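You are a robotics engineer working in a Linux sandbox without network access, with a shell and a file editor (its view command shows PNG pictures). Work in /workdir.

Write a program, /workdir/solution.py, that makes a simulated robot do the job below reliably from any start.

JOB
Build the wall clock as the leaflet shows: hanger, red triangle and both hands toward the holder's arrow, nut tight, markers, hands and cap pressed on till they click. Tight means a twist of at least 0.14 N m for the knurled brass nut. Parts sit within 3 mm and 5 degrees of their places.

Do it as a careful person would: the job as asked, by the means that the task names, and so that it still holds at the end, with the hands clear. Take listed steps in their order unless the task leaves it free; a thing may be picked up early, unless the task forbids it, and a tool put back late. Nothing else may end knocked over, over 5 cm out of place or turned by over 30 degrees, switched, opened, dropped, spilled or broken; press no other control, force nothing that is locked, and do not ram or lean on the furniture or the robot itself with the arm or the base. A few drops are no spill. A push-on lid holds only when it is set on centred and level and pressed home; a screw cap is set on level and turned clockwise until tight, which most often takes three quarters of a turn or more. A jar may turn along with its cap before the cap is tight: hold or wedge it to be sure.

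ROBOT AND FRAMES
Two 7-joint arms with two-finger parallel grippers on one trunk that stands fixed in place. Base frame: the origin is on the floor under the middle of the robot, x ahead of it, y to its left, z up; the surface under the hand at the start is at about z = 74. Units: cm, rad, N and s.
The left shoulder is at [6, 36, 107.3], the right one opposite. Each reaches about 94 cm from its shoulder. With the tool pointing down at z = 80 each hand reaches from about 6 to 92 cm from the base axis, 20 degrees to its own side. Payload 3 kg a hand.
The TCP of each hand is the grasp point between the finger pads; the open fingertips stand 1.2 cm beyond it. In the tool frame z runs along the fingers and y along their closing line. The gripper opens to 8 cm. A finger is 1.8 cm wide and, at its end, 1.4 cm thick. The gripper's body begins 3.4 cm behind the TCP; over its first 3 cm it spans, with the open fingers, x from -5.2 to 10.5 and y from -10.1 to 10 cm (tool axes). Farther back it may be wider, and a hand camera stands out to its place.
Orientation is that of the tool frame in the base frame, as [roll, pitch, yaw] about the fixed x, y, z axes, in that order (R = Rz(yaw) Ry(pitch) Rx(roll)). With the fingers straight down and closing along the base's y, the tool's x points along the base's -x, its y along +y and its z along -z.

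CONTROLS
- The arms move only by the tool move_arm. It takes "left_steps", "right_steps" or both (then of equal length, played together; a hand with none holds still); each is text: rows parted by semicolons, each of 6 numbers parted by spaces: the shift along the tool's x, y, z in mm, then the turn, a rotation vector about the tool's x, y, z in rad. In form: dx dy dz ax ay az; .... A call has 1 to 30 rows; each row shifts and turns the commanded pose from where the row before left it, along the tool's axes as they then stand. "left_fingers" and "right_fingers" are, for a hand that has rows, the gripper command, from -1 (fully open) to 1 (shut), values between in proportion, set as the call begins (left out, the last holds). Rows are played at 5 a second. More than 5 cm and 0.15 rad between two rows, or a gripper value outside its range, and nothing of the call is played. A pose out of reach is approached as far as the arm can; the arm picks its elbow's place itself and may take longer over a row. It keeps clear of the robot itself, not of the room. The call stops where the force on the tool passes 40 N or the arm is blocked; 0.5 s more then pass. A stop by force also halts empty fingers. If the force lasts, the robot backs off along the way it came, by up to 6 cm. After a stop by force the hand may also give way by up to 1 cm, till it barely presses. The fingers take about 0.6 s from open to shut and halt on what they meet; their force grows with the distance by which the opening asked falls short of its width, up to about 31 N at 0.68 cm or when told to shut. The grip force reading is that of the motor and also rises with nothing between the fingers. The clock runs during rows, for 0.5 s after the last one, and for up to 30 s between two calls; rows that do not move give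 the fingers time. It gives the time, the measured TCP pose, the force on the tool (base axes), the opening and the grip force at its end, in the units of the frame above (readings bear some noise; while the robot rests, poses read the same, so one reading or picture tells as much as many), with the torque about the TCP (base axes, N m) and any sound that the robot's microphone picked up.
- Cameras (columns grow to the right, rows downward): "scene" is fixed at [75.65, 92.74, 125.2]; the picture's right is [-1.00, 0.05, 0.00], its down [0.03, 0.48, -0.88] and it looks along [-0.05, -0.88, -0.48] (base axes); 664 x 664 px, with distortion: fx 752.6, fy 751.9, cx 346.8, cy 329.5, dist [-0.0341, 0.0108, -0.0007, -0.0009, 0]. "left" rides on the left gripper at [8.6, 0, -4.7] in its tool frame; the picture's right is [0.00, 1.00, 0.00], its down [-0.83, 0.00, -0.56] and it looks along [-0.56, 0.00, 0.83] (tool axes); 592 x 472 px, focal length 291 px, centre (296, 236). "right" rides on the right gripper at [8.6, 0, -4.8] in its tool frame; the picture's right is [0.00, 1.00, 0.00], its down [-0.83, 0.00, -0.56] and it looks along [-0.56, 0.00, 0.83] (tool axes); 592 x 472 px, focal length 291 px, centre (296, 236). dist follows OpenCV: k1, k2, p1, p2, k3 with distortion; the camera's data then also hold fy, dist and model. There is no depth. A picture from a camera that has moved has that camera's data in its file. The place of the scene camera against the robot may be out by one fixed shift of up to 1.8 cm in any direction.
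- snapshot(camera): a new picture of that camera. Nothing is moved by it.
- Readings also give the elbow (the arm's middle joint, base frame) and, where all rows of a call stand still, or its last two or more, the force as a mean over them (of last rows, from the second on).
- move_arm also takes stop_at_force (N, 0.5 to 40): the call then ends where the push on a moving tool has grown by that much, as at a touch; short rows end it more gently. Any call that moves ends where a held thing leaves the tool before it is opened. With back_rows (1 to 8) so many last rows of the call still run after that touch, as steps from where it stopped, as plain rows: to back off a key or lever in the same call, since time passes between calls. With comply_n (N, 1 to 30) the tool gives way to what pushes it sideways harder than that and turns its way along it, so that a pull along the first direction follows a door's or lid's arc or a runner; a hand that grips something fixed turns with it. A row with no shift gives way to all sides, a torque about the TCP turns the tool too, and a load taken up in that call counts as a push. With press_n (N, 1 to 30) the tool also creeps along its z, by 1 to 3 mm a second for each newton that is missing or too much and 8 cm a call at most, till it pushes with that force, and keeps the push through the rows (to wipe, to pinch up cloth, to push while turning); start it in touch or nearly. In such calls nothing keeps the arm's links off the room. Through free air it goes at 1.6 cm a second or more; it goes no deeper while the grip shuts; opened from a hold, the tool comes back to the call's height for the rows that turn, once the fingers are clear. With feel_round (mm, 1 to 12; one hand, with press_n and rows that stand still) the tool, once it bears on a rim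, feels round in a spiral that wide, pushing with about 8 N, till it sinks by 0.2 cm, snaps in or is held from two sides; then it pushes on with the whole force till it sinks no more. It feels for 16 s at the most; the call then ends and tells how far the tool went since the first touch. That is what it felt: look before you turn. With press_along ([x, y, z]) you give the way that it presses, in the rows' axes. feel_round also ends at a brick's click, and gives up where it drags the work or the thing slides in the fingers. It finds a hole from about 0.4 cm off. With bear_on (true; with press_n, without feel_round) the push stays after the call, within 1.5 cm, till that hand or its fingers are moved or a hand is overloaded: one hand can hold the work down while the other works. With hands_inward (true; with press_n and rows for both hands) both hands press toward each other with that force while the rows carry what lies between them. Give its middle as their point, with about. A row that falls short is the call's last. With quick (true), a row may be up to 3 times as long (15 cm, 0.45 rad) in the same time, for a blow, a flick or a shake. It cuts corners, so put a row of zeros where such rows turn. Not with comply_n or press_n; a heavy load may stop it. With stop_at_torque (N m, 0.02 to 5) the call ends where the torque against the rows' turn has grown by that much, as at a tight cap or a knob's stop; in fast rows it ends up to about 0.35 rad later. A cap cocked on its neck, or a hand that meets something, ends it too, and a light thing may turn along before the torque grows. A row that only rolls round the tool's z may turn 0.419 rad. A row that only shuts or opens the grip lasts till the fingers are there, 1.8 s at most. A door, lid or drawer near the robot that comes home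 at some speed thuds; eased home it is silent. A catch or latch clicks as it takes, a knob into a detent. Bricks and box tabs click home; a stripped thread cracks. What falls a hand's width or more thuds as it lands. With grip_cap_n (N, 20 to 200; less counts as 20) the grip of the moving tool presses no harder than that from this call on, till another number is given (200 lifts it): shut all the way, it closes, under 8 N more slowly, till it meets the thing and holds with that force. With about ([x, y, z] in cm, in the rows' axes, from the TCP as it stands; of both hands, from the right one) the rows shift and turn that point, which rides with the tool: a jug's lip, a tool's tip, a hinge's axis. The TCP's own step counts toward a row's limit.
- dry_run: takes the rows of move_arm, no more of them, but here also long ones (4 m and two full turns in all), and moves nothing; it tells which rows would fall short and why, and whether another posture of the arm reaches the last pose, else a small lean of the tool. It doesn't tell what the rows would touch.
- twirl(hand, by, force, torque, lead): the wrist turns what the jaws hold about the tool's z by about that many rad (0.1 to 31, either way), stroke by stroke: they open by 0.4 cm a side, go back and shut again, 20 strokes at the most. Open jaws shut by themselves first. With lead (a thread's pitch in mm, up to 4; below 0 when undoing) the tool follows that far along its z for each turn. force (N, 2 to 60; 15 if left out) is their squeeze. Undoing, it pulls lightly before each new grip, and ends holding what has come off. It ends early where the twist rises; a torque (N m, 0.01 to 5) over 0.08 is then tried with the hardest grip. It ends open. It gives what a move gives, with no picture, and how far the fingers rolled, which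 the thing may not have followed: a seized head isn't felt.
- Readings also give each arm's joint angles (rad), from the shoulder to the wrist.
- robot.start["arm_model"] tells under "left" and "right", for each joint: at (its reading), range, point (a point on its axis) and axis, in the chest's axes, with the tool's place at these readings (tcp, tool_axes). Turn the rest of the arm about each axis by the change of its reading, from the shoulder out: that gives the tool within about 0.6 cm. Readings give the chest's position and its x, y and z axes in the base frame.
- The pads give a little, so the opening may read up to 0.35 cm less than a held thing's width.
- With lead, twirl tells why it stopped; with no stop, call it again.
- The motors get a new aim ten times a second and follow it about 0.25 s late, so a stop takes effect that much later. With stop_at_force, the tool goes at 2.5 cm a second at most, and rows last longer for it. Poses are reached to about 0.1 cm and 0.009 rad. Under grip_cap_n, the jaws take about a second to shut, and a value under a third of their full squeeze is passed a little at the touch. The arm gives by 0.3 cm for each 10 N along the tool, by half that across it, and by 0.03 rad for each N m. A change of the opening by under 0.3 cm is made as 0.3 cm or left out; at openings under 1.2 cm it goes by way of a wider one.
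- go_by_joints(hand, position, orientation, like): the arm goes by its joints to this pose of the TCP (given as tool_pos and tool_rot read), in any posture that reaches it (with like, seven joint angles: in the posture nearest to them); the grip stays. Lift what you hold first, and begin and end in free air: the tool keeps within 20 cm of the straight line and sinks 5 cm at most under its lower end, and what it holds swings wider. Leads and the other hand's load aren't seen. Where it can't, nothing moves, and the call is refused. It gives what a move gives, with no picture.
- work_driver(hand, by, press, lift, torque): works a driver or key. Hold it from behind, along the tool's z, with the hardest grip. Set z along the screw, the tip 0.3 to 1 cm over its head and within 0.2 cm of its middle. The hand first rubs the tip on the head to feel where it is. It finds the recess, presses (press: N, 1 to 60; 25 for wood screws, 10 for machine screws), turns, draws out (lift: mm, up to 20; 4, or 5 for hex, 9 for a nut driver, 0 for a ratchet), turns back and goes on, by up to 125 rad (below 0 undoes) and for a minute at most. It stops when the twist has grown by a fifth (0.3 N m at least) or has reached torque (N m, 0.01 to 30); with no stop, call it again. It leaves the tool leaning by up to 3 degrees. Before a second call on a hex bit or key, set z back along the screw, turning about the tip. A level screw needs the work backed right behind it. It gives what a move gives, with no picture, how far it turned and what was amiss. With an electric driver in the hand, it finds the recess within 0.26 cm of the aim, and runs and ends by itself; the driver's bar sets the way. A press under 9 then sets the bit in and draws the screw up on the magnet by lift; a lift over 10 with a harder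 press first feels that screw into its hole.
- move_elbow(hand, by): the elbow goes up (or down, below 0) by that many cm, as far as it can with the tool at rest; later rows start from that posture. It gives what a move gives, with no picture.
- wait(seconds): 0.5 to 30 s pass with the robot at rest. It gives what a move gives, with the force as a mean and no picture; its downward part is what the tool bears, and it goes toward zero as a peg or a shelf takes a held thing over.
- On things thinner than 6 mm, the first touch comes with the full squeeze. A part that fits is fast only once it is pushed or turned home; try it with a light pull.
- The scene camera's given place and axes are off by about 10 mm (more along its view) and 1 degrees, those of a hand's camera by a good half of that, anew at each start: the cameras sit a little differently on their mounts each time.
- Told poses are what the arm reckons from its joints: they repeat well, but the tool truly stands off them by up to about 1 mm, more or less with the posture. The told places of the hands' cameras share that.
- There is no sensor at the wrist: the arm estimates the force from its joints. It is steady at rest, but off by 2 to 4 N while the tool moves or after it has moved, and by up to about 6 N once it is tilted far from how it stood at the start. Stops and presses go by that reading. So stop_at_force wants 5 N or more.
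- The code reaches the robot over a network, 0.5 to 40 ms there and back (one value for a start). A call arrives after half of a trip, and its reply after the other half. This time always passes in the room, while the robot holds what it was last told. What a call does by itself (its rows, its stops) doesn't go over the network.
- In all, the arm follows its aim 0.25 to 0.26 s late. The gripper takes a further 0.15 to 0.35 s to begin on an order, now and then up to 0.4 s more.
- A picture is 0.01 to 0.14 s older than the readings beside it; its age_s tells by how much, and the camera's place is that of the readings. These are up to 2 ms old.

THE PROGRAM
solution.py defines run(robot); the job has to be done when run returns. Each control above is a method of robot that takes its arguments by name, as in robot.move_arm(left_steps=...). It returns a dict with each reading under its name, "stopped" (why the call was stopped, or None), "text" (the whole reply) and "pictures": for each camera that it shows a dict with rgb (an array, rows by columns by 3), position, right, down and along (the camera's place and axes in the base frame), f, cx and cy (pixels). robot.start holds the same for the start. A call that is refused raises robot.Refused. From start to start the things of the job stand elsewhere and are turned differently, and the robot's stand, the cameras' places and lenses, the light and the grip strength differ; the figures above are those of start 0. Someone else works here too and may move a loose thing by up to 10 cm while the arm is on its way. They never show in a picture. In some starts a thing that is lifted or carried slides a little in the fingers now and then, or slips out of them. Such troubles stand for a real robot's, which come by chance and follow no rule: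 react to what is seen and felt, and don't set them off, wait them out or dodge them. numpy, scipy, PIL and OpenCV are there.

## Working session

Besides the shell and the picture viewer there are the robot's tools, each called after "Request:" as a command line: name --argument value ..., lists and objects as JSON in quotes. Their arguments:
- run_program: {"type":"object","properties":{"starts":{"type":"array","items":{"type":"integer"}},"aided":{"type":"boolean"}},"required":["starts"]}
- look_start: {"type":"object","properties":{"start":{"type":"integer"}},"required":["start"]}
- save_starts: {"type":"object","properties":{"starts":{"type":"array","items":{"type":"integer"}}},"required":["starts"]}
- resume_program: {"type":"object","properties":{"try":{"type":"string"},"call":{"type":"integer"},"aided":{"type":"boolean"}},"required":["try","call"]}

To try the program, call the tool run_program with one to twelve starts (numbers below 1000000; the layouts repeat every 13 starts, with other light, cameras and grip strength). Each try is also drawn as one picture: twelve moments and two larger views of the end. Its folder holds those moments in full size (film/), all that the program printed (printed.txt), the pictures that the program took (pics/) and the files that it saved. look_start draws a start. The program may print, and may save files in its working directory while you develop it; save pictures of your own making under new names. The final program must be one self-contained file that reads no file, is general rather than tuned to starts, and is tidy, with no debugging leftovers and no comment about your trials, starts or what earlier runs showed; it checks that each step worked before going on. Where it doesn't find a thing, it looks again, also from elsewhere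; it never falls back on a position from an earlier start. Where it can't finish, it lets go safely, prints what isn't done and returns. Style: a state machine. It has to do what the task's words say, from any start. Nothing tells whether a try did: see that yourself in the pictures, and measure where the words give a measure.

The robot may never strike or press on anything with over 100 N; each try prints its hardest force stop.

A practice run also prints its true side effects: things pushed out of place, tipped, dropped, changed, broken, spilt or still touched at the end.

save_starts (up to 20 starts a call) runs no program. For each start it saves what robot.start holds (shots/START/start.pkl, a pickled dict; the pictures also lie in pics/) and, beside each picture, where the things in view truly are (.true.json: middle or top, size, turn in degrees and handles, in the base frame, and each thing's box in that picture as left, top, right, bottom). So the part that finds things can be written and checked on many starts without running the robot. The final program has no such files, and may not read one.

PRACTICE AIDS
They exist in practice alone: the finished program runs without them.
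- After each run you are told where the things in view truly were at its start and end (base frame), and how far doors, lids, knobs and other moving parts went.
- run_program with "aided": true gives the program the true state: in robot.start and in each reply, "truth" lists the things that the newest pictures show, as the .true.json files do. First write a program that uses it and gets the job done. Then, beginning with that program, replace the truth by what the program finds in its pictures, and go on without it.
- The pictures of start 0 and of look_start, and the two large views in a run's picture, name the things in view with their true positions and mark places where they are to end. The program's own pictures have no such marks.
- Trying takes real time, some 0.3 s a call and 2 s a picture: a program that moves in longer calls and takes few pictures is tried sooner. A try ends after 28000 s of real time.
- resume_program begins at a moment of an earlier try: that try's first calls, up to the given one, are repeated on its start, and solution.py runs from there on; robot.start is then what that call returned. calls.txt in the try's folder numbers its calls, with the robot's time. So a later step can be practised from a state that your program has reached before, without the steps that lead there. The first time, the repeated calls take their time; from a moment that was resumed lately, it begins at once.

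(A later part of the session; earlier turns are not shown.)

```bash
cd /workdir && cat src/p8*.py src/dev.py mk.py
```

```text
# -------------------------------------------------------------------------- the state machine

class State(Enum):
    """Each state is the method of Job with that name; it returns the state that follows."""
    CALIBRATE = "calibrate"
    PICK_MOVEMENT = "pick_movement"
    SEAT_MOVEMENT = "seat_movement"
    CHECK_MOVEMENT = "check_movement"
    LIFT_DIAL = "lift_dial"
    SEAT_DIAL = "seat_dial"
    CHECK_DIAL = "check_dial"
    TURN_DIAL = "turn_dial"
    PICK_PART = "pick_part"
    SET_PART = "set_part"
    CHECK_PART = "check_part"
    PRESS_MARKERS = "press_markers"
    RUN_DOWN_NUT = "run_down_nut"
    TIGHTEN_NUT = "tighten_nut"
    INSPECT = "inspect"
    NEXT_STEP = "next_step"
    DONE = "done"


@dataclass
class Step:
    """A step of the leaflet, and the state that takes it up, also after trouble."""
    name: str
    state: State
    part: Part = None
    hole: int = None
    troubles: int = 0


def leaflet():
    def put(part, hole=None):
        hour = "" if hole is None else f" at {12 - hole} o'clock"
        return Step(part.name + hour, State.PICK_PART, part, hole)

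    return [Step("finding the holder", State.CALIBRATE), Step("movement", State.PICK_MOVEMENT), put(SPACER),
            Step("dial", State.LIFT_DIAL), put(WASHER), put(NUT), Step("running the nut down", State.RUN_DOWN_NUT),
            Step("aligning the dial", State.CHECK_DIAL), Step("tightening the nut", State.TIGHTEN_NUT),
            *(put(GOLD, hole) for hole in (0, 3, 6, 9)), Step("pressing the gold markers", State.PRESS_MARKERS),
            *(put(WHITE, hole) for hole in (1, 2, 4, 11, 5, 7, 8, 10)),
            Step("pressing the white markers", State.PRESS_MARKERS),
            put(HOUR), put(MINUTE), put(CAP), Step("last inspection", State.INSPECT)]


class Job:
    def __init__(self, robot):
        self.link = Link(robot)
        self.left, self.right = Arm(self.link, "left"), Arm(self.link, "right")
        self.steps = leaflet()
        self.hold = None            # what a hand holds
        self.movement = None        # its pose, once it is in the pocket
        self.dial = None            # its latest pose
        self.dial_on = False
        self.shaft = {}             # the movement's pose as each arm reckons it
        self.line = self.lean = None  # of the hands that cradle the dial
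        self.stock = {}             # by name, the poses of the parts that wait to be picked
        self.filled, self.loose = set(), []
        self.nut_turned = 0.0

    @property
    def step(self):
        return self.steps[0]

    def run(self, state=State.CALIBRATE):
        while state is not State.DONE:
            try:
                state = getattr(self, state.value)()
            except (Trouble, self.link.robot.Refused) as trouble:
                state = self.recover(trouble)
        for arm in (self.left, self.right):
            arm.park()
        print("not done: " + ", ".join(step.name for step in self.steps) if self.steps else "the clock is built")

    def next_step(self):
        self.steps.pop(0)
        return self.step.state if self.steps else State.DONE

    def recover(self, trouble):
        print(f"{self.step.name}: {trouble}")
        self.step.troubles += 1
        if self.step.troubles > 2 or self.step.name == "dial":
            return State.DONE
        if self.hold is not None and self.hold.firm:
            self.hold.arm.rise(1.5)
            return State.SET_PART if self.step.part else State.SEAT_MOVEMENT
        self.hold = None
        for arm in (self.left, self.right):
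            if arm.pose[2] < arm.table + 10:
                arm.open(3.5)
                arm.rise(6)
        return self.step.state

    # ------------------------------------------------------------------------------- looking

    def use(self, arm):
        """Clears the way for an arm."""
        (self.right if arm is self.left else self.left).park()
        return arm

    def overviews(self, arm):
        """Views from high above the table, each from another place."""
        for x, y in OVERVIEWS[arm.side]:
            self.use(arm).travel(arm.viewpoint((x, y, arm.table), 44, 0), opening=8, rest=2)
            yield arm.look()

    def search(self, arm, name, finder, top):
        """Looks for a thing with a top of that height till finder(view, near, radius) sees it."""
        for view in self.overviews(arm):
            found = finder(view, np.r_[view.eye[:2] + (8, 0), arm.table + top], 30)
            if found is not None:
                return found
        raise Trouble(f"the {name} is not in sight")

    def survey(self, part):
        """The poses of all parts of a kind that lie on their tray."""
        def finder(view, near, radius):
            tray = find_board(view, part.tray.face, near, radius)
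            if tray is None:
                return None
            found = []
            for way in (tray, tray + [0, 0, 0, 0, 0, np.pi]):
                poses = [find_part(view, part, place, 0.5) for place in on(way, part.slots)]
                found.append([p if part.blade else level(p, way[5]) for p in poses if p is not None])
            return max(found, key=len) or None

        return self.search(self.right, part.name, finder, part.tray.top)

    def sight_work(self, arm, view):
        """Measures the dial on its seat or, before it is on, the movement in its pocket."""
        shape, pose = (dial_shape(self.filled), self.dial) if self.dial_on else (MOVEMENT, self.movement)
        pose = level(np.r_[pose[:2], arm.table + (DIAL_SEAT if self.dial_on else HOLDER_TOP + POCKET[2])], pose[5])
        spread = (0.3, 0.3, 0.1, 0.003, 0.003, 0.05) if self.dial_on else (0.3, 0.3, 0.01, 0, 0, 0.05)
        pose, support = fit([view], shape, pose, spread, ROUGH)
        if support < 0.45:
            raise Trouble(f"the {'dial' if self.dial_on else 'movement'} is not on its seat")
        if self.dial_on:
            self.dial = pose
        else:
            self.movement = self.shaft[arm.side] = pose
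        return pose

    def seat(self, arm):
        """Where the part of this step is to end."""
        step = self.step
        if not self.dial_on:
            return level(np.r_[self.movement[:2], arm.table + step.part.seat])
        place = on(self.dial, np.zeros(3) if step.hole is None else HOLES[step.hole])
        return level(place + (step.part.seat - DIAL_SEAT) * UP, arm.holder[5] + wrap(self.dial[5] - arm.holder[5]) / 2)

    def calibrate(self):
        """Finds the holder with each arm, and from it how the arm's camera sits."""
        for arm in (self.left, self.right):
            def finder(view, near, radius):
                arm.white = view.white
                return find_holder(view, near, radius)

            holder = self.search(arm, "holder", finder, HOLDER_TOP)
            mount = np.r_[0, 0, holder[2] - arm.table - HOLDER_TOP, 0, 0, 0]
            holder[2] = arm.table + HOLDER_TOP
            views = []
            for k, (azimuth, distance, *attitude) in enumerate(CALIBRATION_VIEWS[arm.side]):
                arm.go(arm.viewpoint(holder, distance, arm.outward(holder) + azimuth, *attitude),
                       opening=(8, 5.5, 3, 1.5)[k % 4], rest=4)
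                views.append(arm.look())
            mount, holder, support = calibrate(views, holder, mount)
            if support < 0.7:
                raise Trouble(f"the {arm.side} camera could not be calibrated")
            arm.mount, arm.holder, arm.table = mount, level(holder, holder[5]), holder[2] - HOLDER_TOP
        return State.NEXT_STEP

    # -------------------------------------------------------------------------- the movement

    def pocket(self, arm):
        return level(on(arm.holder, POCKET), arm.holder[5])

    def pick_movement(self):
        arm = self.use(self.left)
        self.dial = self.search(arm, "dial", find_dial, DIAL_STAND)
        pose = self.search(arm, "movement", find_movement, 0)
        arm.go(arm.viewpoint(np.r_[pose[:2] - 2 * heading(arm.outward(pose))[:2], arm.table], 23, arm.outward(pose)))
        view = arm.look()
        pose = find_movement(view, np.r_[pose[:2], arm.table], 12)
        pose = None if pose is None else face_hanger([view], pose)
        if pose is None:
            raise Trouble("the movement or its hanger is not in sight")
        pose[2] = arm.table
        grasp, views = movement_grasp(arm, pose, self.pocket(arm), self.dial), []
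        for height in (9, 4):
            arm.go(moved(grasp, up=height), opening=3.5, rest=2)
            views.append(arm.look())
            found, support = fit(views, MOVEMENT_FREE, snap(views[-1], MOVEMENT_FREE, pose, 0.6),
                                 (0.3, 0.3, 0.02, 0, 0, 0.05))
            if support < 0.5:
                raise Trouble("the movement is no longer where it was")
            pose, grasp = found, moved(grasp, found[:3] - pose[:3])
        if arm.lower(grasp, 10, 0.5):
            raise Trouble("something is in the way to the shaft")
        arm.grip()
        self.hold = Hold(arm, pose, 0.79)
        arm.rise(3)
        if not self.hold.firm:
            raise Trouble("the movement is not in the fingers")
        return State.SEAT_MOVEMENT

    def seat_movement(self):
        arm, hold = self.left, self.hold
        seat = self.pocket(arm)
        arm.travel(hold.hand_for(seat[:3] + 4 * UP, seat[5]), above=12.5, step=3, rest=2)
        view = arm.look()
        if not (hold.firm and hold.look(view, MOVEMENT_FREE)):
            raise Trouble("the movement has slipped")
        holder, _ = fit([view], HOLDER, arm.holder, (0.1, 0.1, 0.1, 0, 0, 0))
        seat = moved(seat, holder[:3] - arm.holder[:3])
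        arm.go(hold.hand_for(seat[:3] + 1.2 * UP, seat[5]), step=1, rest=2)
        idle = arm.load
        if arm.lower(hold.hand_for(seat[:3] - 0.15 * UP, seat[5])) and hold.pose[2] > seat[2] + 0.35:
            arm.feel(0.3, 9)
        arm.ease(idle)
        arm.open(3)
        self.hold, self.movement = None, seat
        arm.rise(5)
        return State.CHECK_MOVEMENT

    def check_movement(self):
        arm = self.left
        seat = self.pocket(arm)
        views = []
        for lean in (0.2, 0.6):
            arm.go(arm.viewpoint(seat, 20, arm.outward(seat), lean), opening=8, rest=2)
            views.append(arm.look())
        pose, support = fit(views, MOVEMENT, seat, (0.3, 0.3, 0.3, 0.05, 0.05, 0.1), ROUGH)
        if support < 0.5 or gap(pose, seat) > 0.3 or pose[2] > seat[2] + 0.3 or tilt_of(pose) > 0.06:
            raise Trouble("the movement is not down in its pocket")
        self.movement = self.shaft["left"] = pose
        return State.NEXT_STEP

    # ------------------------------------------------------------------------------ the dial

    def cradles(self, dial, slack=0.0, up=0.0, seesaw=0.0, swing=0.0):
        leans = {self.left: LEFT_CRADLE_LEAN, self.right: self.lean}
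        return {arm: moved(cradle(arm, dial, self.line + swing, lean, slack), up=up + arm.sign * seesaw)
                for arm, lean in leans.items()}

    def carry(self, *stations, step=1.0, **options):
        """Leads both hands through pairs of poses."""
        paths = {arm: [station[arm] for station in stations] for arm in (self.left, self.right)}
        stopped = self.link.follow(paths, step=step, swing=0.06 * max(step, 1), rest=2, **options)
        if stopped:
            raise Trouble(f"the hands were stopped: {stopped}")

    def sweep(self, start, end, line):
        """Carries the dial from one place to another, turning the hands' line."""
        count = int(max(np.linalg.norm((end - start)[:3]), 10 * abs(line - self.line))) + 2
        self.carry(*(self.cradles(start + (end - start) * share, swing=(line - self.line) * share)
                     for share in np.arange(1, count + 1) / count), step=1.2)
        self.line = line

    def approach_rim(self, arm, dial, slack):
        lean = LEFT_CRADLE_LEAN if arm is self.left else self.lean
        pose = cradle(arm, dial, self.line, lean, slack)
        arm.travel(moved(pose, up=5), above=16, opening=CRADLE_OPENING[arm.side])
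        arm.go(pose, step=1.5)

    def dial_in_cradle(self, expected):
        """The dial's pose as each arm sees it."""
        poses = {}
        for arm in (self.left, self.right):
            view, shape = arm.look(), dial_shape(bare=True)
            start = snap(view, shape, expected, 1.2)
            pose, support = fit([view], shape, start, (0.5, 0.5, 0.5, 0.08, 0.08, 0.08), (14, 9) + ROUGH)
            if support < 0.45 or tilt_of(pose) > 0.15:
                raise Trouble("the dial does not lie level on the fingers")
            poses[arm] = pose
        return poses

    def lift_dial(self):
        left, right = self.use(self.left), self.right
        dial = self.search(left, "dial", find_dial, DIAL_STAND)
        left.go(left.viewpoint(dial - [3, 0, 0, 0, 0, 0], 24, 1.57))
        dial = find_dial(left.look(), dial, 12)
        if dial is None:
            raise Trouble("the dial is no longer in sight")
        push, self.line, self.lean = dial_grasp(left, right, dial, self.dial_turn(dial))
        toward = -heading(right.outward(dial))
        if push:
            start = hand_pose(dial[:3] - 11.5 * toward, bearing(toward) % TURN)
            left.travel(moved(start, up=5), above=16, opening=4)
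            left.go(start, step=1.5)
            dial = moved(dial, push * toward)
            self.approach_rim(right, dial, 0.2)
            left.go(moved(start, (push + 1.33) * toward), step=0.25)
            left.go(moved(start, push * toward), step=1)
            self.approach_rim(left, dial, 1.5)
        else:
            for arm in (left, right):
                self.approach_rim(arm, dial, 1.5)
        dial = level(np.mean(list(self.dial_in_cradle(dial).values()), 0), dial[5])
        self.carry(self.cradles(dial, up=-0.3), step=0.4)
        self.carry(self.cradles(dial, up=3), step=0.5)
        self.dial = moved(dial, up=3)
        if min(pose[2] for pose in self.dial_in_cradle(self.dial).values()) < dial[2] + 2:
            raise Trouble("the dial did not come up")
        return State.SEAT_DIAL

    def seat_dial(self):
        """Threads the dial onto the shaft, looking at it before each of the shaft's steps."""
        arms = (self.left, self.right)
        line = np.clip(self.line + self.dial_turn(self.dial), *SEATED_LINES)
        aim = level(np.r_[self.movement[:2], self.dial[2]], self.dial[5] + line - self.line)
        self.sweep(self.dial, aim, line)
        seen, seesaw = aim, 0.0
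        for underside in (SHAFT_TIP + 0.8, SHAFT_TIP + 0.3, SHAFT_SLEEVE + 0.3, SHAFT_BRASS + 0.3, SHAFT_BRASS - 0.8):
            poses = self.dial_in_cradle(seen)
            seen = np.mean(list(poses.values()), 0)
            off = np.mean([on(poses[arm], -DIAL_THICK * UP) - self.shaft[arm.side][:3] for arm in arms], 0)
            shift = underside * UP - off
            seesaw += 0.6 * DIAL_RADIUS * thing_axes(seen)[:, 2] @ heading(self.line)
< truncated lines 321-358 >
... SEATED_LINES.mean() - turn / 2
            self.carry(self.cradles(self.dial, 1.2, up=0.1))
            self.carry(*(self.cradles(self.dial, 0.1, up) for up in (0.0, 0.5)), step=0.3, stop_at_force=14)
            self.line += turn
            self.carry(self.cradles(self.dial, 0.1, up=0.5), step=0.3, stop_at_force=14)
            self.set_down_dial()
            self.dial[5] += turn
        raise Trouble("the dial does not turn")

    # ------------------------------------------------------------------------ the small parts

    def choose_grasp(self, part, poses):
        """Which arm takes which of some like parts, and how."""
        choices = []
        for arm in (self.right, self.left):
            for pose in poses:
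                if part.blade:
                    azimuth = pose[5] + np.pi / 4
                elif part.slots[0][2]:
                    azimuth = arm.outward(pose) + wrap(pose[5] + np.pi / 2 - arm.outward(pose), np.pi)
                else:
                    azimuth = arm.outward(pose)
                grasp = part_grasp(arm, part, pose, azimuth, self.seat(arm))
                if grasp is not None:
                    cost = grasp[4] + 0.1 * (arm is self.left) + 0.001 * arm.sign * gap(pose, self.left.shoulder)
                    choices.append((cost, arm, pose, grasp))
        if not choices:
            raise Trouble(f"the {part.name} is out of reach")
        return min(choices, key=lambda choice: choice[0])[1:]

    def pick_part(self):
        part = self.step.part
        poses = self.stock.pop(part.name, None) or self.survey(part)
        arm, chosen, grasp = self.choose_grasp(part, poses)
        self.use(arm).travel(moved(grasp, up=5), opening=2 * part.radius + 1.3, rest=2)
        view = arm.look()
        pose = find_part(view, part, np.r_[chosen[:2], chosen[2] - self.right.table + arm.table], 1.0)
        if pose is None or gap(pose, chosen) > 0.7:
            raise Trouble(f"the {part.name} is no longer where it was")
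        grasp = moved(grasp, pose[:3] - chosen[:3])
        arm.go(moved(grasp, up=1.8), step=1.5, rest=2)
        found, support = fit([view, arm.look()], part.shape, pose, (0.2, 0.2, 0.03, 0, 0, 0.1 * bool(part.blade)))
        if support < 0.4:
            raise Trouble(f"the {part.name} is no longer where it was")
        if arm.lower(moved(grasp, found[:3] - pose[:3]), 10, 0.4):
            raise Trouble(f"something is in the way to the {part.name}")
        arm.grip(SOFT_GRIP if part is SPACER else FULL_GRIP)
        self.hold = Hold(arm, found, 2 * part.radius)
        arm.rise(2.5)
        if not self.hold.firm:
            raise Trouble(f"the {part.name} is not in the fingers")
        self.stock[part.name] = [other for other in poses if other is not chosen]
        return State.SET_PART

    def aim(self, height, aside=(0, 0)):
        """The hand's pose that holds the part at a height above its seat."""
        seat = self.seat(self.hold.arm)
        return self.hold.hand_for(seat[:3] + [*aside, height], seat[5] if self.step.part.blade else None)

    def take_aim(self, height, aside=(0, 0)):
        """Measures the held part and its seat in one picture, and lines them up."""
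        part, arm = self.step.part, self.hold.arm
        view = arm.look()
        if not (self.hold.firm and self.hold.look(view, part.shape)):
            raise Trouble(f"the {part.name} has slipped")
        self.sight_work(arm, view)
        arm.go(self.aim(height, aside), step=0.8, rest=2)

    def above_seat(self):
        return self.hold.pose[2] - self.seat(self.hold.arm)[2]

    def set_part(self):
        part, hold = self.step.part, self.hold
        arm, marker = hold.arm, self.step.hole is not None
        entry = PIN if marker else HOLDER_TOP + POCKET[2] + SHAFT_TIP - part.seat
        arm.travel(self.aim(entry + 2), above=11.5, step=3.5, rest=2)
        for height in (entry + 0.5, entry + 0.25):
            self.take_aim(height)
        idle, self.link.sounds = arm.load, ""
        goal, enough = DEPTHS[part.name]
        for k, aside in enumerate(PECKS):
            if k:
                arm.rise(0.4)
                self.take_aim(self.above_seat() - 0.1, aside)
            if not arm.lower(self.aim(goal, aside)) or self.above_seat() < enough:
                break
        else:
            raise Trouble(f"the {part.name} does not go on")
        if part in (HOUR, MINUTE, CAP):
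            self.press(arm, idle, 26)
        arm.ease(idle)
        arm.open(2 * part.radius + 0.9)
        self.hold, self.placer = None, arm
        arm.rise(entry + 2.5)
        return State.CHECK_PART

    def press(self, arm, idle, limit):
        """Bears down harder and harder till something clicks."""
        for down in [0.4] + [0.16] * 10:
            if self.link.clicked() or arm.load - idle > limit or arm.nudge(down):
                break
        return self.link.clicked()

    def check_part(self):
        step, arm = self.step, self.placer
        view = arm.look()
        self.sight_work(arm, view)
        seat = self.seat(arm)
        pose, support = fit([view], step.part.shape, moved(seat, up=0.4 * (step.part is NUT)),
                            (0.02, 0.02, 0.5, 0.05, 0.05, 0.1), ROUGH)
        self.last_check = (support, pose - seat)
        if step.hole is not None:
            self.filled.add(step.hole)
            if not self.link.clicked():
                self.loose.append(step.hole)
        return State.NEXT_STEP

    def press_markers(self):
        arm = self.use(self.left)
        arm.travel(arm.viewpoint(self.dial, 20, arm.outward(self.dial), 0.35), opening=0, rest=2, grip_cap_n=FULL_GRIP)
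        self.sight_work(arm, arm.look())
        while self.loose:
            top = on(self.dial, HOLES[self.loose[0]]) + (GOLD.seat - DIAL_SEAT + GOLD.height) * UP
            pose = hand_pose(top + tip_depth(0) * UP, arm.outward(top))
            arm.travel(moved(pose, up=1.0), above=10.5)
            idle, self.link.sounds = arm.load, ""
            arm.lower(moved(pose, up=-0.1), 8)
            clicked = self.press(arm, idle, 28)
            arm.rise(1.5)
            if not clicked:
                print("a marker did not click")
            self.loose.pop(0)
        return State.NEXT_STEP

    # -------------------------------------------------------------------------------- the nut

    def reach_for_nut(self):
        """Brings the left hand over the nut; returns its pose round it, wound fully back."""
        arm = self.use(self.left)
        azimuth = arm.outward(self.dial) + 4.8
        arm.travel(hand_pose(self.dial[:3] + 6.5 * UP, azimuth), above=13, opening=3.2, rest=2)
        self.sight_work(arm, arm.look())
        return hand_pose(self.dial[:3] + (0.4 + tip_depth(0)) * UP, azimuth)

    def take_nut(self, grasp, force):
        arm = self.left
        arm.twist(arm.pose[3] - grasp[3], 0.41)
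        if arm.lower(grasp, 12, 0.6):
            raise Trouble("something is in the way to the nut")
        arm.grip(force)
        if not 1.7 < arm.opening < 2.4:
            raise Trouble("the nut is not between the fingers")

    def run_down_nut(self):
        """Spins the nut down the thread till about a turn is left."""
        arm, grasp = self.left, self.reach_for_nut()
        while self.nut_turned < FREE_THREAD:
            self.take_nut(grasp, SOFT_GRIP)
            arm.twist(NUT_STROKE, 0.3)
            arm.open(3.2)
            self.nut_turned += NUT_STROKE
            self.peek()
        arm.rise(5)
        return State.NEXT_STEP

    def peek(self):
        self.sight_work(self.left, self.left.look())

    def tighten_nut(self):
        arm, grasp = self.left, self.reach_for_nut()
        for _ in range(8):
            self.take_nut(grasp, SOFT_GRIP)
            arm.twist(NUT_STROKE - 0.6, 0.2, stop_at_torque=0.2)
            tight = self.wrench(arm)
            arm.open(3.2)
            self.peek()
            if tight:
                arm.rise(5)
                return State.NEXT_STEP
        raise Trouble("the nut does not come tight")

    def wrench(self, arm):
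        """Turns the nut on with the full grip; it is tight once it resists and pries the jaws apart."""
        arm.grip()
        openings, twists = [arm.opening], []
        for _ in range(9):
            arm.twist(0.12, 0.12)
            openings.append(arm.opening)
            twists.append(arm.reading("wrist_torque")[2])
            if openings[-1] > min(openings) + 0.05 and max(twists) > 0.2:
                return True
        return False

    def inspect(self):
        return State.NEXT_STEP


DEPTHS = {SPACER.name: (0.35, 1.0), WASHER.name: (0.42, 0.55), NUT.name: (0.3, 0.56), GOLD.name: (0.1, 0.4),
          WHITE.name: (0.1, 0.4), HOUR.name: (0.0, 0.45), MINUTE.name: (0.0, 0.9), CAP.name: (0.0, 0.3)}


def run(robot):
    Job(robot).run()


# ============================================================ development harness
import pickle, base64, traceback, sys
np.set_printoptions(precision=2, suppress=True, linewidth=200)
_LOG = open('log.txt', 'w')
_N = {'calls': 0, 'pics': 0, 'truth': None}
_print = print
_SEEN = {}
VERBOSE = False
def log(*a):
    _LOG.write(' '.join(str(x) for x in a) + '\n'); _LOG.flush()
def print(*a):
    log('PRINT', *a); _print(*[str(x)[:150] for x in a])
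def _deg(p): return np.r_[p[:3], np.degrees(p[3:])]
class _Robot:
    def __init__(s, r): s.r = r; s.start = r.start; s.Refused = r.Refused; s.last = r.start
    def move_arm(s, **k):
        r = s.r.move_arm(**k); _N['calls'] += 1; s.last = r
        o = {a: (np.round(b, 2) if not isinstance(b, str) else b) for a, b in k.items() if not a.endswith('steps') and a != 'press_along'}
        for h in ('left', 'right'):
            if h + '_steps' in k:
                log('   #%d' % _N['calls'], h[0], k[h + '_steps'].count(';') + 1, np.array(r[h + '_tool_pos']), 'F', np.array(r[h + '_wrist_force']), 'tz', r[h + '_wrist_torque'][2], 'op', r[h + '_opening'], r[h + '_grasp_force'],
                    *['%s=%s' % (a.replace('_fingers', ''), b) for a, b in o.items()], *(['STOP ' + r['stopped'][:130]] if r['stopped'] else []), *(['HEARD ' + str(r['heard'])] if r.get('heard') else []),
                    *[str(v) for a, v in r.items() if 'first touch' in a], *([np.array(r[h + '_joint angles']), np.degrees(Rotation.from_euler('xyz', r[h + '_tool_rot']).as_euler('zyx'))] if VERBOSE else []), *['SHORT ' + l[:110] for l in r['text'].split('\n') if 'short' in l][:1])
        return r
    def snapshot(s, **k):
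        r = s.r.snapshot(**k); _N['calls'] += 1; _N['truth'] = r.get('truth'); return r
    def __getattr__(s, n):
        def f(**k):
            r = getattr(s.r, n)(**k); _N['calls'] += 1; log('   #%d' % _N['calls'], n, r['text'][:100] if n == 'dry_run' else r['stopped']); return r
        return f
_follow = Link.follow
def follow(self, paths, *a, **k):
    r = _follow(self, paths, *a, **k)
    if len(paths) == 1 and k.get('step', 9) < 0.9:
        for arm, ps in paths.items(): log('      err', _deg(arm.pose - ps[-1]))
    return r
Link.follow = follow
_look = Arm.look
def look(self):
    v = _look(self); _N['pics'] += 1; v.n = _N['pics']
    d = dict(v.__dict__); d['rgb'] = np.round(v.rgb * v.white).astype(np.uint8); d['truth'] = _N['truth']; d.pop('free')
    ok, d['rgb'] = cv2.imencode('.png', d['rgb'][..., ::-1])
    pickle.dump(d, open('v%03d.pkl' % v.n, 'wb'))
    log('   LOOK v%03d' % v.n, self.side, _deg(v.hand))
    for t in _N['truth'] or []:
        L = _SEEN.setdefault(t['name'], [])
        if not any(np.linalg.norm(np.subtract(c, t['centre'])) < 0.6 for c in L):
            if v.n > 23 or L and 'marker' not in t['name']: log('   MOVED', t['name'], t['centre'], t['yaw'], t['tilt'])
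            L.append(t['centre'])
    return v
Arm.look = look
_fit = fit
_FITS = []
def fit(views, shape, pose, spread, *a, **k):
    p, s = _fit(views, shape, pose, spread, *a, **k)
    who = sys._getframe(1).f_code.co_name
    _FITS.append(([v.n for v in views], who, shape.__dict__, p))
    t = ''
    if _N['truth']:
        T = min(_N['truth'], key=lambda t: gap(t['centre'], p))
        if gap(T['centre'], p) < 1.5: t = 'T %s %s %s %s' % (T['name'].split()[-1], T['centre'], T['yaw'], T['tilt'])
    if who != 'find_part' or views[0].eye[2] < 105:
        log('   FIT', who, [v.n for v in views], _deg(p), 'd', _deg(p - pose), '%.2f' % s, t)
    return p, s
_cal = calibrate
def calibrate(*a):
    m, h, s = _cal(*a); log('   CAL', _deg(m), _deg(h), '%.2f' % s); return m, h, s
def _wrap(name):
    f = getattr(Job, name)
    def g(self):
        log('STATE', name, self.step.name, 'call', _N['calls'], 't', self.link.reply['t'])
        r, rep = self.link.robot, self.link.reply
        self.link.robot = None; self.link.reply = {k: v for k, v in rep.items() if k not in ('pictures', 'truth', 'arm_model')}
        import io
        class P(pickle.Pickler):
            def persistent_id(s, o):
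                if isinstance(o, Part): return ('part', o.name)
                if isinstance(o, State): return ('state', o.name)
                if isinstance(o, type) and o.__name__ in ('Job', 'Arm', 'Link', 'Hold', 'Step'): return ('cls', o.__name__)
        b = io.BytesIO()
        try:
            P(b).dump((name, dict(_N, truth=None), self)); open('state%04d.pkl' % _N['calls'], 'wb').write(b.getvalue())
        except Exception as e: log('nopickle', e)
        self.link.robot, self.link.reply = r, rep
        if STOP and STOP in name + ' ' + self.step.name: return State.DONE
        return f(self)
    setattr(Job, name, g)
for _s in State:
    if _s.value not in ('done', 'next_step'): _wrap(_s.value)
def run(robot):
    import io
    r = _Robot(robot)
    try:
        if RESUME:
            class U(pickle.Unpickler):
                def persistent_load(s, i):
                    if i[0] == 'part': return [p for p in globals().values() if isinstance(p, Part) and p.name == i[1]][0]
                    return State[i[1]] if i[0] == 'state' else globals()[i[1]]
            name, n, job = U(io.BytesIO(base64.b64decode(RESUME))).load()
            _N.update(n); fresh = Job(r)
            for k, v in fresh.__dict__.items(): job.__dict__.setdefault(k, v)
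            job.link.robot = r; job.run(State(name))
        else: Job(r).run()
    except Exception:
        log(traceback.format_exc()); _print(traceback.format_exc()[-600:])
    pickle.dump(_FITS, open('fits.pkl', 'wb'))
import sys,glob,base64
# mk.py [final] [stop=..] [resume=runs/x/state0123.pkl]
A=dict(a.split('=') if '=' in a else (a,1) for a in sys.argv[1:])
s=''.join(open(f).read() for f in sorted(glob.glob('/workdir/src/p*.py')))
if 'final' not in A:
    r=base64.b64encode(open(A['resume'],'rb').read()) if 'resume' in A else None
    s+='\nSTOP=%r\nRESUME=%r\n'%(A.get('stop'),r)+open('/workdir/src/dev.py').read()
    if 'extra' in A: s+=open(A['extra']).read()
compile(s,'solution','exec'); open('/workdir/solution.py','w').write(s); print(len(s.split('\n')),'lines')
```

```bash
cd /workdir && sed -n 262,306p src/p8_job.py; cat tmp/ed.py tmp/h.py tmp/sv.py tmp/tr.py; ls runs | tail -12
```

```text
        lean = LEFT_CRADLE_LEAN if arm is self.left else self.lean
        pose = cradle(arm, dial, self.line, lean, slack)
        arm.travel(moved(pose, up=5), above=16, opening=CRADLE_OPENING[arm.side])
        arm.go(pose, step=1.5)

    def dial_in_cradle(self, expected):
        """The dial's pose as each arm sees it."""
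        poses = {}
        for arm in (self.left, self.right):
            view, shape = arm.look(), dial_shape(bare=True)
            start = snap(view, shape, expected, 1.2)
            pose, support = fit([view], shape, start, (0.5, 0.5, 0.5, 0.08, 0.08, 0.08), (14, 9) + ROUGH)
            if support < 0.45 or tilt_of(pose) > 0.15:
                raise Trouble("the dial does not lie level on the fingers")
            poses[arm] = pose
        return poses

    def lift_dial(self):
        left, right = self.use(self.left), self.right
        dial = self.search(left, "dial", find_dial, DIAL_STAND)
        left.go(left.viewpoint(dial - [3, 0, 0, 0, 0, 0], 24, 1.57))
        dial = find_dial(left.look(), dial, 12)
        if dial is None:
            raise Trouble("the dial is no longer in sight")
        push, self.line, self.lean = dial_grasp(left, right, dial, self.dial_turn(dial))
        toward = -heading(right.outward(dial))
        if push:
            start = hand_pose(dial[:3] - 11.5 * toward, bearing(toward) % TURN)
            left.travel(moved(start, up=5), above=16, opening=4)
            left.go(start, step=1.5)
            dial = moved(dial, push * toward)
            self.approach_rim(right, dial, 0.2)
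            left.go(moved(start, (push + 1.33) * toward), step=0.25)
            left.go(moved(start, push * toward), step=1)
            self.approach_rim(left, dial, 1.5)
        else:
            for arm in (left, right):
                self.approach_rim(arm, dial, 1.5)
        dial = level(np.mean(list(self.dial_in_cradle(dial).values()), 0), dial[5])
        self.carry(self.cradles(dial, up=-0.3), step=0.4)
        self.carry(self.cradles(dial, up=3), step=0.5)
        self.dial = moved(dial, up=3)
        if min(pose[2] for pose in self.dial_in_cradle(self.dial).values()) < dial[2] + 2:
            raise Trouble("the dial did not come up")
        return State.SEAT_DIAL
def sub(f,a,b,n=1):
    import glob
    f=glob.glob('/workdir/src/'+f+'*.py')[0]
    s=open(f).read(); assert a in s,(f,a); open(f,'w').write(s.replace(a,b) if n==0 else s.replace(a,b,n))
def between(f,a,b,new):
    import glob
    f=glob.glob('/workdir/src/'+f+'*.py')[0]
    s=open(f).read(); i=s.index(a); j=s.index(b,i+1) if b else len(s); open(f,'w').write(s[:i]+new+s[j:])
import glob,pickle,sys,time,types
import numpy as np, cv2
np.set_printoptions(precision=3,suppress=True,linewidth=170)
SRC=''.join(open(f).read() for f in sorted(glob.glob('/workdir/src/p*.py')))
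exec(compile(SRC,'clock','exec'))
def old(f,white=None,mount=np.zeros(6)):
    d=pickle.load(open(f,'rb')); h=d['cam']; L=d['last']
    if white is None: white=table_colour(d['pic']['rgb'])
    v=View(d['pic'],None,L[h+'_opening'],white,mount); v.truth={t['name']:t for t in d.get('truth',[])}; v.white=white; v.d=d
    return v
def draw(v,items,crop=None,S=2,mask=False,gain=1.):
    im=np.clip(v.rgb*130*gain,0,255)
    if mask: im=im*(0.6+.4*v.free[...,None])+[0,60,0]*(1-v.free[...,None])
    im=cv2.resize(im.astype(np.uint8),None,fx=S,fy=S,interpolation=cv2.INTER_CUBIC)
    for sh,p in items:
        _,px,_=visible_outline(v,sh,p)
        for q in px: cv2.circle(im,tuple(np.round(((q+.5)*S-.5)*4).astype(int)),4,(0,255,0),-1,cv2.LINE_AA,2)
    if crop is not None:
        c=(v.project(crop[0][:3])*S).astype(int); r=int(crop[1]*S); im=cv2.copyMakeBorder(im,2000,2000,2000,2000,0)[2000+c[1]-r:2000+c[1]+r,2000+c[0]-r:2000+c[0]+r]
    return im
def save(ims,cols,f='/workdir/tmp/a.png'):
    H=max(i.shape[0] for i in ims);W=max(i.shape[1] for i in ims); rows=(len(ims)+cols-1)//cols
    M=np.zeros((rows*H,cols*W,3),np.uint8)
    for k,i in enumerate(ims): M[k//cols*H:k//cols*H+i.shape[0],k%cols*W:k%cols*W+i.shape[1]]=i
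    cv2.imwrite(f,M[...,::-1])
def ld(run,n):
    d=pickle.load(open(glob.glob('/workdir/runs/%03d_*/v%03d.pkl'%(run,n))[0],'rb'))
    v=View.__new__(View); v.__dict__.update(d); v.rgb=cv2.imdecode(d['rgb'],1)[...,::-1].astype(np.float32)/v.white; v.free=v._beside_fingers(); return v
def fits(run):
    out=[]
    for ns,who,sd,p in pickle.load(open(glob.glob('/workdir/runs/%03d_*/fits.pkl'%run)[0],'rb')):
        s=Shape(); s.__dict__.update(sd); out.append((ns,who,s,p))
    return out
def deg(p): return np.r_[p[:3],np.degrees(p[3:])]
def pfit(views,make,par,pose,spread,pspread,reach=(3,2,1.5,1.5),frozen=False):
    """fit shape parameters as well"""
    par=np.array(par,float); pose=np.array(pose,float); sp=np.r_[spread,pspread]; lo=sp>0; x0=np.r_[pose,par]; x=x0.copy()
    for r in reach:
        S=[]; sh=make(*x[6:])
        for v in views:
            axes=thing_axes(x[:6]); eye=(v.eye-x[:3])@axes
            pts,tan=sh.outline(eye); px,n=v.across(on(x[:6],pts),tan@axes.T); ok=v.sees(px)
            e,f=v.edges(px,n,r,sh.tint); S.append((v,eye,ok&f,e,n,len(pts)))
        def res(c):
            x[lo]=x0[lo]+c*sp[lo]; sh=make(*x[6:]); o=[]
            for v,eye,ok,e,n,L in S:
                pts,_=sh.outline(eye)
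                o.append(((v.project(on(x[:6],pts))-e)*n).sum(1)[ok] if len(pts)==L else np.zeros(ok.sum()))
            return np.r_[softened(np.concatenate(o),0.7),c]
        R=least_squares(res,(x-x0)[lo]/sp[lo]); m=res(R.x)
    return x[:6],x[6:],np.sqrt((m**2).mean()),len(m)
# sv.py run cols S r views...   (r=0: whole picture; else crop of r px about the last fit); suffix n = no overlay
exec(open('/workdir/tmp/h.py').read())
run,cols,S,r=int(sys.argv[1]),int(sys.argv[2]),float(sys.argv[3]),int(sys.argv[4])
try: F=fits(run)
except Exception: F=[]
ims=[]
for a in sys.argv[5:]:
    n=int(a.rstrip('n')); v=ld(run,n)
    it=[(s,p) for ns,who,s,p in F if n in ns]
    small=min(it[::-1],key=lambda i:np.abs(i[0].points).max()) if it else None
    ims.append(draw(v,[] if a.endswith('n') else it,crop=(small[1],r) if r and it else None,S=S))
save(ims,cols)
# tr.py run names views
import pickle,glob,sys
run=int(sys.argv[1]); names=sys.argv[2].split(',')
for n in sys.argv[3:]:
    d=pickle.load(open(glob.glob('/workdir/runs/%03d_*/v%03d.pkl'%(run,int(n)))[0],'rb'))
    print(n,' | '.join('%s %s %s %s'%(t['name'].split()[-1],t['centre'],t['yaw'],t['tilt']) for t in d['truth'] if any(x in t['name'] for x in names)))
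023_start0
024_start0
025_start0
026_start0
027_start14
027_start15
027_start16
027_start17
027_start18
027_start19
027_start20
027_start21
```

```bash
cd /workdir && for s in 14 15 16 18 19 20 21; do echo == $s; grep -n "PRINT\|MOVED\|STOP the held\|thud" runs/027_start$s/log.txt | cut -c1-170 | grep -v "MOVED.*marker" | head -24; done
```

```text
== 14
74:   MOVED clock movement [74.1, 15.1, 82.2] -90.0 0
85:   MOVED clock movement [74.2, 15.0, 78.3] -90.0 0
107:   MOVED red rubber spacer [72.8, 14.7, 83.8] -52.0 1
113:   MOVED red rubber spacer [73.0, 15.0, 82.4] -52.0 0
125:   MOVED red rubber spacer [73.1, 15.0, 77.1] -52.0 0
149:   MOVED blue resin dial [64.7, 37.0, 83.4] -92.0 1
157:   MOVED blue resin dial [73.2, 15.0, 83.3] -91.0 2
170:   MOVED blue resin dial [73.0, 14.9, 82.3] -91.0 1
177:   MOVED blue resin dial [73.0, 14.9, 80.9] -91.0 1
184:   MOVED blue resin dial [73.0, 14.9, 79.8] -91.0 0
191:   MOVED blue resin dial [73.1, 14.9, 78.7] -91.0 0
203:   MOVED blue resin dial [73.1, 15.1, 77.8] -91.0 0
223:   MOVED steel washer [72.8, 14.9, 83.8] -52.0 2
229:   MOVED steel washer [73.2, 15.1, 82.2] -52.0 2
240:   MOVED steel washer [73.1, 15.1, 78.4] -50.0 0
260:   MOVED knurled brass nut [73.2, 15.2, 84.1] -73.0 0
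266:   MOVED knurled brass nut [73.1, 15.1, 82.6] -73.0 1
277:   MOVED knurled brass nut [73.1, 15.1, 79.3] -74.0 0
995:PRINT hour hand: the hour hand does not go on
1108:PRINT minute hand: the minute hand does not go on
1180:PRINT minute hand: the minute hand does not go on
1252:PRINT minute hand: the minute hand does not go on
1254:PRINT not done: minute hand, cap, last inspection
== 15
74:   MOVED clock movement [74.1, 15.0, 82.2] -90.0 0
85:   MOVED clock movement [74.2, 15.0, 78.3] -90.0 0
107:   MOVED red rubber spacer [73.2, 15.0, 83.7] -53.0 1
113:   MOVED red rubber spacer [73.0, 15.0, 82.3] -53.0 1
126:   MOVED red rubber spacer [72.9, 15.1, 77.1] -56.0 0
147:   MOVED blue resin dial [65.4, 42.4, 80.5] -128.0 0
156:   MOVED blue resin dial [65.5, 42.5, 83.5] -128.0 1
166:   MOVED blue resin dial [72.9, 15.0, 83.5] -102.0 1
173:   MOVED blue resin dial [73.0, 15.1, 82.7] -102.0 1
186:   MOVED blue resin dial [73.0, 14.9, 80.9] -103.0 1
193:   MOVED blue resin dial [72.9, 15.1, 79.8] -103.0 1
200:   MOVED blue resin dial [73.0, 15.0, 78.6] -103.0 1
212:   MOVED blue resin dial [73.0, 15.0, 77.8] -102.0 0
272:   MOVED steel washer [73.1, 14.9, 83.8] -53.0 0
278:   MOVED steel washer [73.1, 14.9, 82.3] -53.0 0
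289:   MOVED steel washer [73.1, 15.0, 78.4] -53.0 0
309:   MOVED knurled brass nut [73.2, 15.1, 84.0] -67.0 0
315:   MOVED knurled brass nut [73.0, 14.9, 82.6] -66.0 0
326:   MOVED knurled brass nut [73.1, 14.9, 79.3] -67.0 0
397:PRINT aligning the dial: the left arm fell short
415:PRINT aligning the dial: the hands were stopped: stopped in row 5 (right hand): the force on the tool passed its limit at 40 N (the readings are from after the stop);
508:PRINT gold marker at 12 o'clock: the gold marker is not in the fingers
527:PRINT gold marker at 12 o'clock: the gold marker is not in the fingers
546:PRINT gold marker at 12 o'clock: the gold marker is not in the fingers
== 16
74:   MOVED clock movement [74.2, 14.9, 82.2] -90.0 0
85:   MOVED clock movement [74.2, 14.9, 78.3] -90.0 0
106:PRINT red spacer: the right arm was stopped: stopped in row 8 (right hand): the held thing left the tool; the commanded pose is now the measured one
110:   MOVED red rubber spacer [75.9, 9.7, 75.1] -73.0 180
118:PRINT red spacer: the red spacer is not in sight
129:PRINT red spacer: the red spacer is not in sight
131:PRINT not done: red spacer, dial, washer, nut, running the nut down, aligning the dial, tightening the nut, gold marker at 12 o'clock, gold marker at 9 o'clock, gold 
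== 18
74:   MOVED clock movement [74.1, 15.1, 82.2] -90.0 1
85:   MOVED clock movement [74.3, 15.0, 78.3] -90.0 0
107:   MOVED red rubber spacer [73.1, 15.1, 83.8] -52.0 2
113:   MOVED red rubber spacer [73.2, 15.0, 82.3] -52.0 2
122:   MOVED red rubber spacer [73.2, 15.0, 79.8] -52.0 1
125:PRINT red spacer: the movement is not on its seat
144:   MOVED red rubber spacer [73.1, 15.1, 78.8] -52.0 1
155:   MOVED red rubber spacer [73.1, 15.1, 77.1] -52.0 0
169:PRINT dial: the right arm fell short
172:PRINT not done: dial, washer, nut, running the nut down, aligning the dial, tightening the nut, gold marker at 12 o'clock, gold marker at 9 o'clock, gold marker at 6 
== 19
66:   MOVED clock movement [93.1, 28.3, 77.4] -2.0 0
68:PRINT movement: the movement is no longer where it was
81:PRINT movement: the movement is out of reach
92:PRINT movement: the movement is out of reach
94:PRINT not done: movement, red spacer, dial, washer, nut, running the nut down, aligning the dial, tightening the nut, gold marker at 12 o'clock, gold marker at 9 o'clo
== 20
74:   MOVED clock movement [74.1, 14.9, 82.3] -90.0 0
86:   MOVED clock movement [74.3, 14.9, 78.3] -90.0 0
108:   MOVED red rubber spacer [73.0, 14.9, 83.8] -53.0 2
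114:   MOVED red rubber spacer [73.1, 14.9, 82.3] -53.0 2
123:   MOVED red rubber spacer [73.2, 14.9, 79.8] -53.0 2
126:PRINT red spacer: the movement is not on its seat
147:PRINT red spacer: the movement is not on its seat
159:PRINT red spacer: the movement is not on its seat
161:PRINT not done: red spacer, dial, washer, nut, running the nut down, aligning the dial, tightening the nut, gold marker at 12 o'clock, gold marker at 9 o'clock, gold 
== 21
74:   MOVED clock movement [74.1, 15.0, 82.3] -90.0 0
86:   MOVED clock movement [74.3, 15.0, 78.3] -90.0 0
108:   MOVED red rubber spacer [73.0, 14.9, 83.8] -53.0 0
114:   MOVED red rubber spacer [73.0, 15.0, 82.3] -53.0 0
124:   MOVED red rubber spacer [73.1, 15.0, 78.8] -53.0 2
135:   MOVED red rubber spacer [72.9, 14.9, 77.1] -53.0 0
159:   MOVED blue resin dial [66.0, 41.6, 83.5] -99.0 0
169:   MOVED blue resin dial [72.9, 14.9, 83.5] -91.0 1
176:   MOVED blue resin dial [72.9, 14.9, 82.7] -91.0 1
189:   MOVED blue resin dial [72.9, 14.9, 80.8] -91.0 1
196:   MOVED blue resin dial [73.0, 14.8, 79.8] -91.0 1
203:   MOVED blue resin dial [72.9, 14.9, 78.8] -91.0 1
215:   MOVED blue resin dial [73.0, 15.1, 77.8] -91.0 0
235:   MOVED steel washer [73.0, 14.9, 83.9] -52.0 2
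241:   MOVED steel washer [73.1, 15.0, 82.2] -52.0 2
250:   MOVED steel washer [73.1, 15.1, 79.6] -52.0 2
261:   MOVED steel washer [73.1, 15.1, 78.4] -52.0 0
281:   MOVED knurled brass nut [73.0, 15.1, 84.0] -68.0 1
287:   MOVED knurled brass nut [73.1, 15.0, 82.6] -69.0 0
298:   MOVED knurled brass nut [73.0, 15.1, 79.3] -69.0 0
369:PRINT aligning the dial: the left arm fell short
499:PRINT gold marker at 9 o'clock: the left arm was stopped: stopped in row 6 (left hand): the held thing left the tool; the commanded pose is now the measured one
580:PRINT gold marker at 3 o'clock: the gold marker is not in sight
591:PRINT gold marker at 3 o'clock: the gold marker is not in sight
```

```bash
cd /workdir && ls runs/027_start17 | grep -v "pkl" ; ls runs/*.png 2>/dev/null | tail -3; grep -n "def seat_dial" src/p8_job.py; sed -n '/def seat_dial/,/def choose_grasp/p' src/p8_job.py | tail -n +13
```

```text
calls.txt
film
film.png
log.txt
pics
printed.txt
solution.py
308:    def seat_dial(self):
            seesaw += 0.6 * DIAL_RADIUS * thing_axes(seen)[:, 2] @ heading(self.line)
            line = np.clip(self.line + self.dial_turn(seen), *SEATED_LINES)
            aim, seen, self.line = moved(aim, shift), level(seen[:3] + shift, seen[5] + line - self.line), line
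            self.carry(self.cradles(aim, seesaw=seesaw), step=0.3, stop_at_force=14)
        if np.mean([pose[2] for pose in self.dial_in_cradle(seen).values()]) > seen[2] + 0.4:
            raise Trouble("the dial has caught on the shaft")
        self.dial, self.dial_on = level(np.r_[aim[:2], self.left.table + DIAL_SEAT], seen[5]), True
        self.set_down_dial()
        self.carry(self.cradles(self.dial, 1.2, up=9), step=2)
        return State.CHECK_DIAL

    def set_down_dial(self):
        self.carry(*(self.cradles(self.dial, slack, up=0.1) for slack in (0, 1.2)), step=0.3, stop_at_force=14)

    def dial_turn(self, dial):
        """The turn that the dial still needs.  The nut will take up the pocket's play clockwise."""
        return wrap(self.left.holder[5] - POCKET_PLAY * 0.6 - dial[5])

    def check_dial(self):
        arm = self.use(self.left)
        arm.travel(arm.viewpoint(self.dial, 20, arm.pose[3], 0.2), above=14, rest=2)
        dial, support = fit([arm.look()], dial_shape(), self.dial, (0.5, 0.5, 0.5, 0.05, 0.05, 0.2), (12,) + ROUGH)
        if support < 0.45 or dial[2] > arm.table + DIAL_SEAT + 0.3 or gap(dial, self.movement) > 0.4:
            raise Trouble("the dial is not down on the shaft")
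        self.dial = level(np.r_[dial[:2], arm.table + DIAL_SEAT], dial[5])
        return State.NEXT_STEP if abs(self.dial_turn(dial)) < 0.025 else State.TURN_DIAL

    def turn_dial(self):
        """Turns the dial on the shaft, stroke by stroke, till its triangle points at the arrow."""
        self.line, self.lean = SEATED_LINES.mean(), RIGHT_CRADLE_LEANS[0]
        for arm in (self.left, self.right):
            self.approach_rim(arm, moved(self.dial, up=0.1), 1.2)
        for _ in range(22):
            self.dial = level(self.dial, np.mean([pose[5] for pose in self.dial_in_cradle(self.dial).values()]))
            turn = np.clip(self.dial_turn(self.dial), -np.ptp(SEATED_LINES), np.ptp(SEATED_LINES))
            if abs(turn) < 0.014:
                self.carry(self.cradles(self.dial, 1.2, up=9), step=2)
                return State.CHECK_DIAL
            self.line = SEATED_LINES.mean() - turn / 2
            self.carry(self.cradles(self.dial, 1.2, up=0.1))
            self.carry(*(self.cradles(self.dial, 0.1, up) for up in (0.0, 0.5)), step=0.3, stop_at_force=14)
            self.line += turn
            self.carry(self.cradles(self.dial, 0.1, up=0.5), step=0.3, stop_at_force=14)
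            self.set_down_dial()
            self.dial[5] += turn
        raise Trouble("the dial does not turn")

    # ------------------------------------------------------------------------ the small parts

    def choose_grasp(self, part, poses):
```

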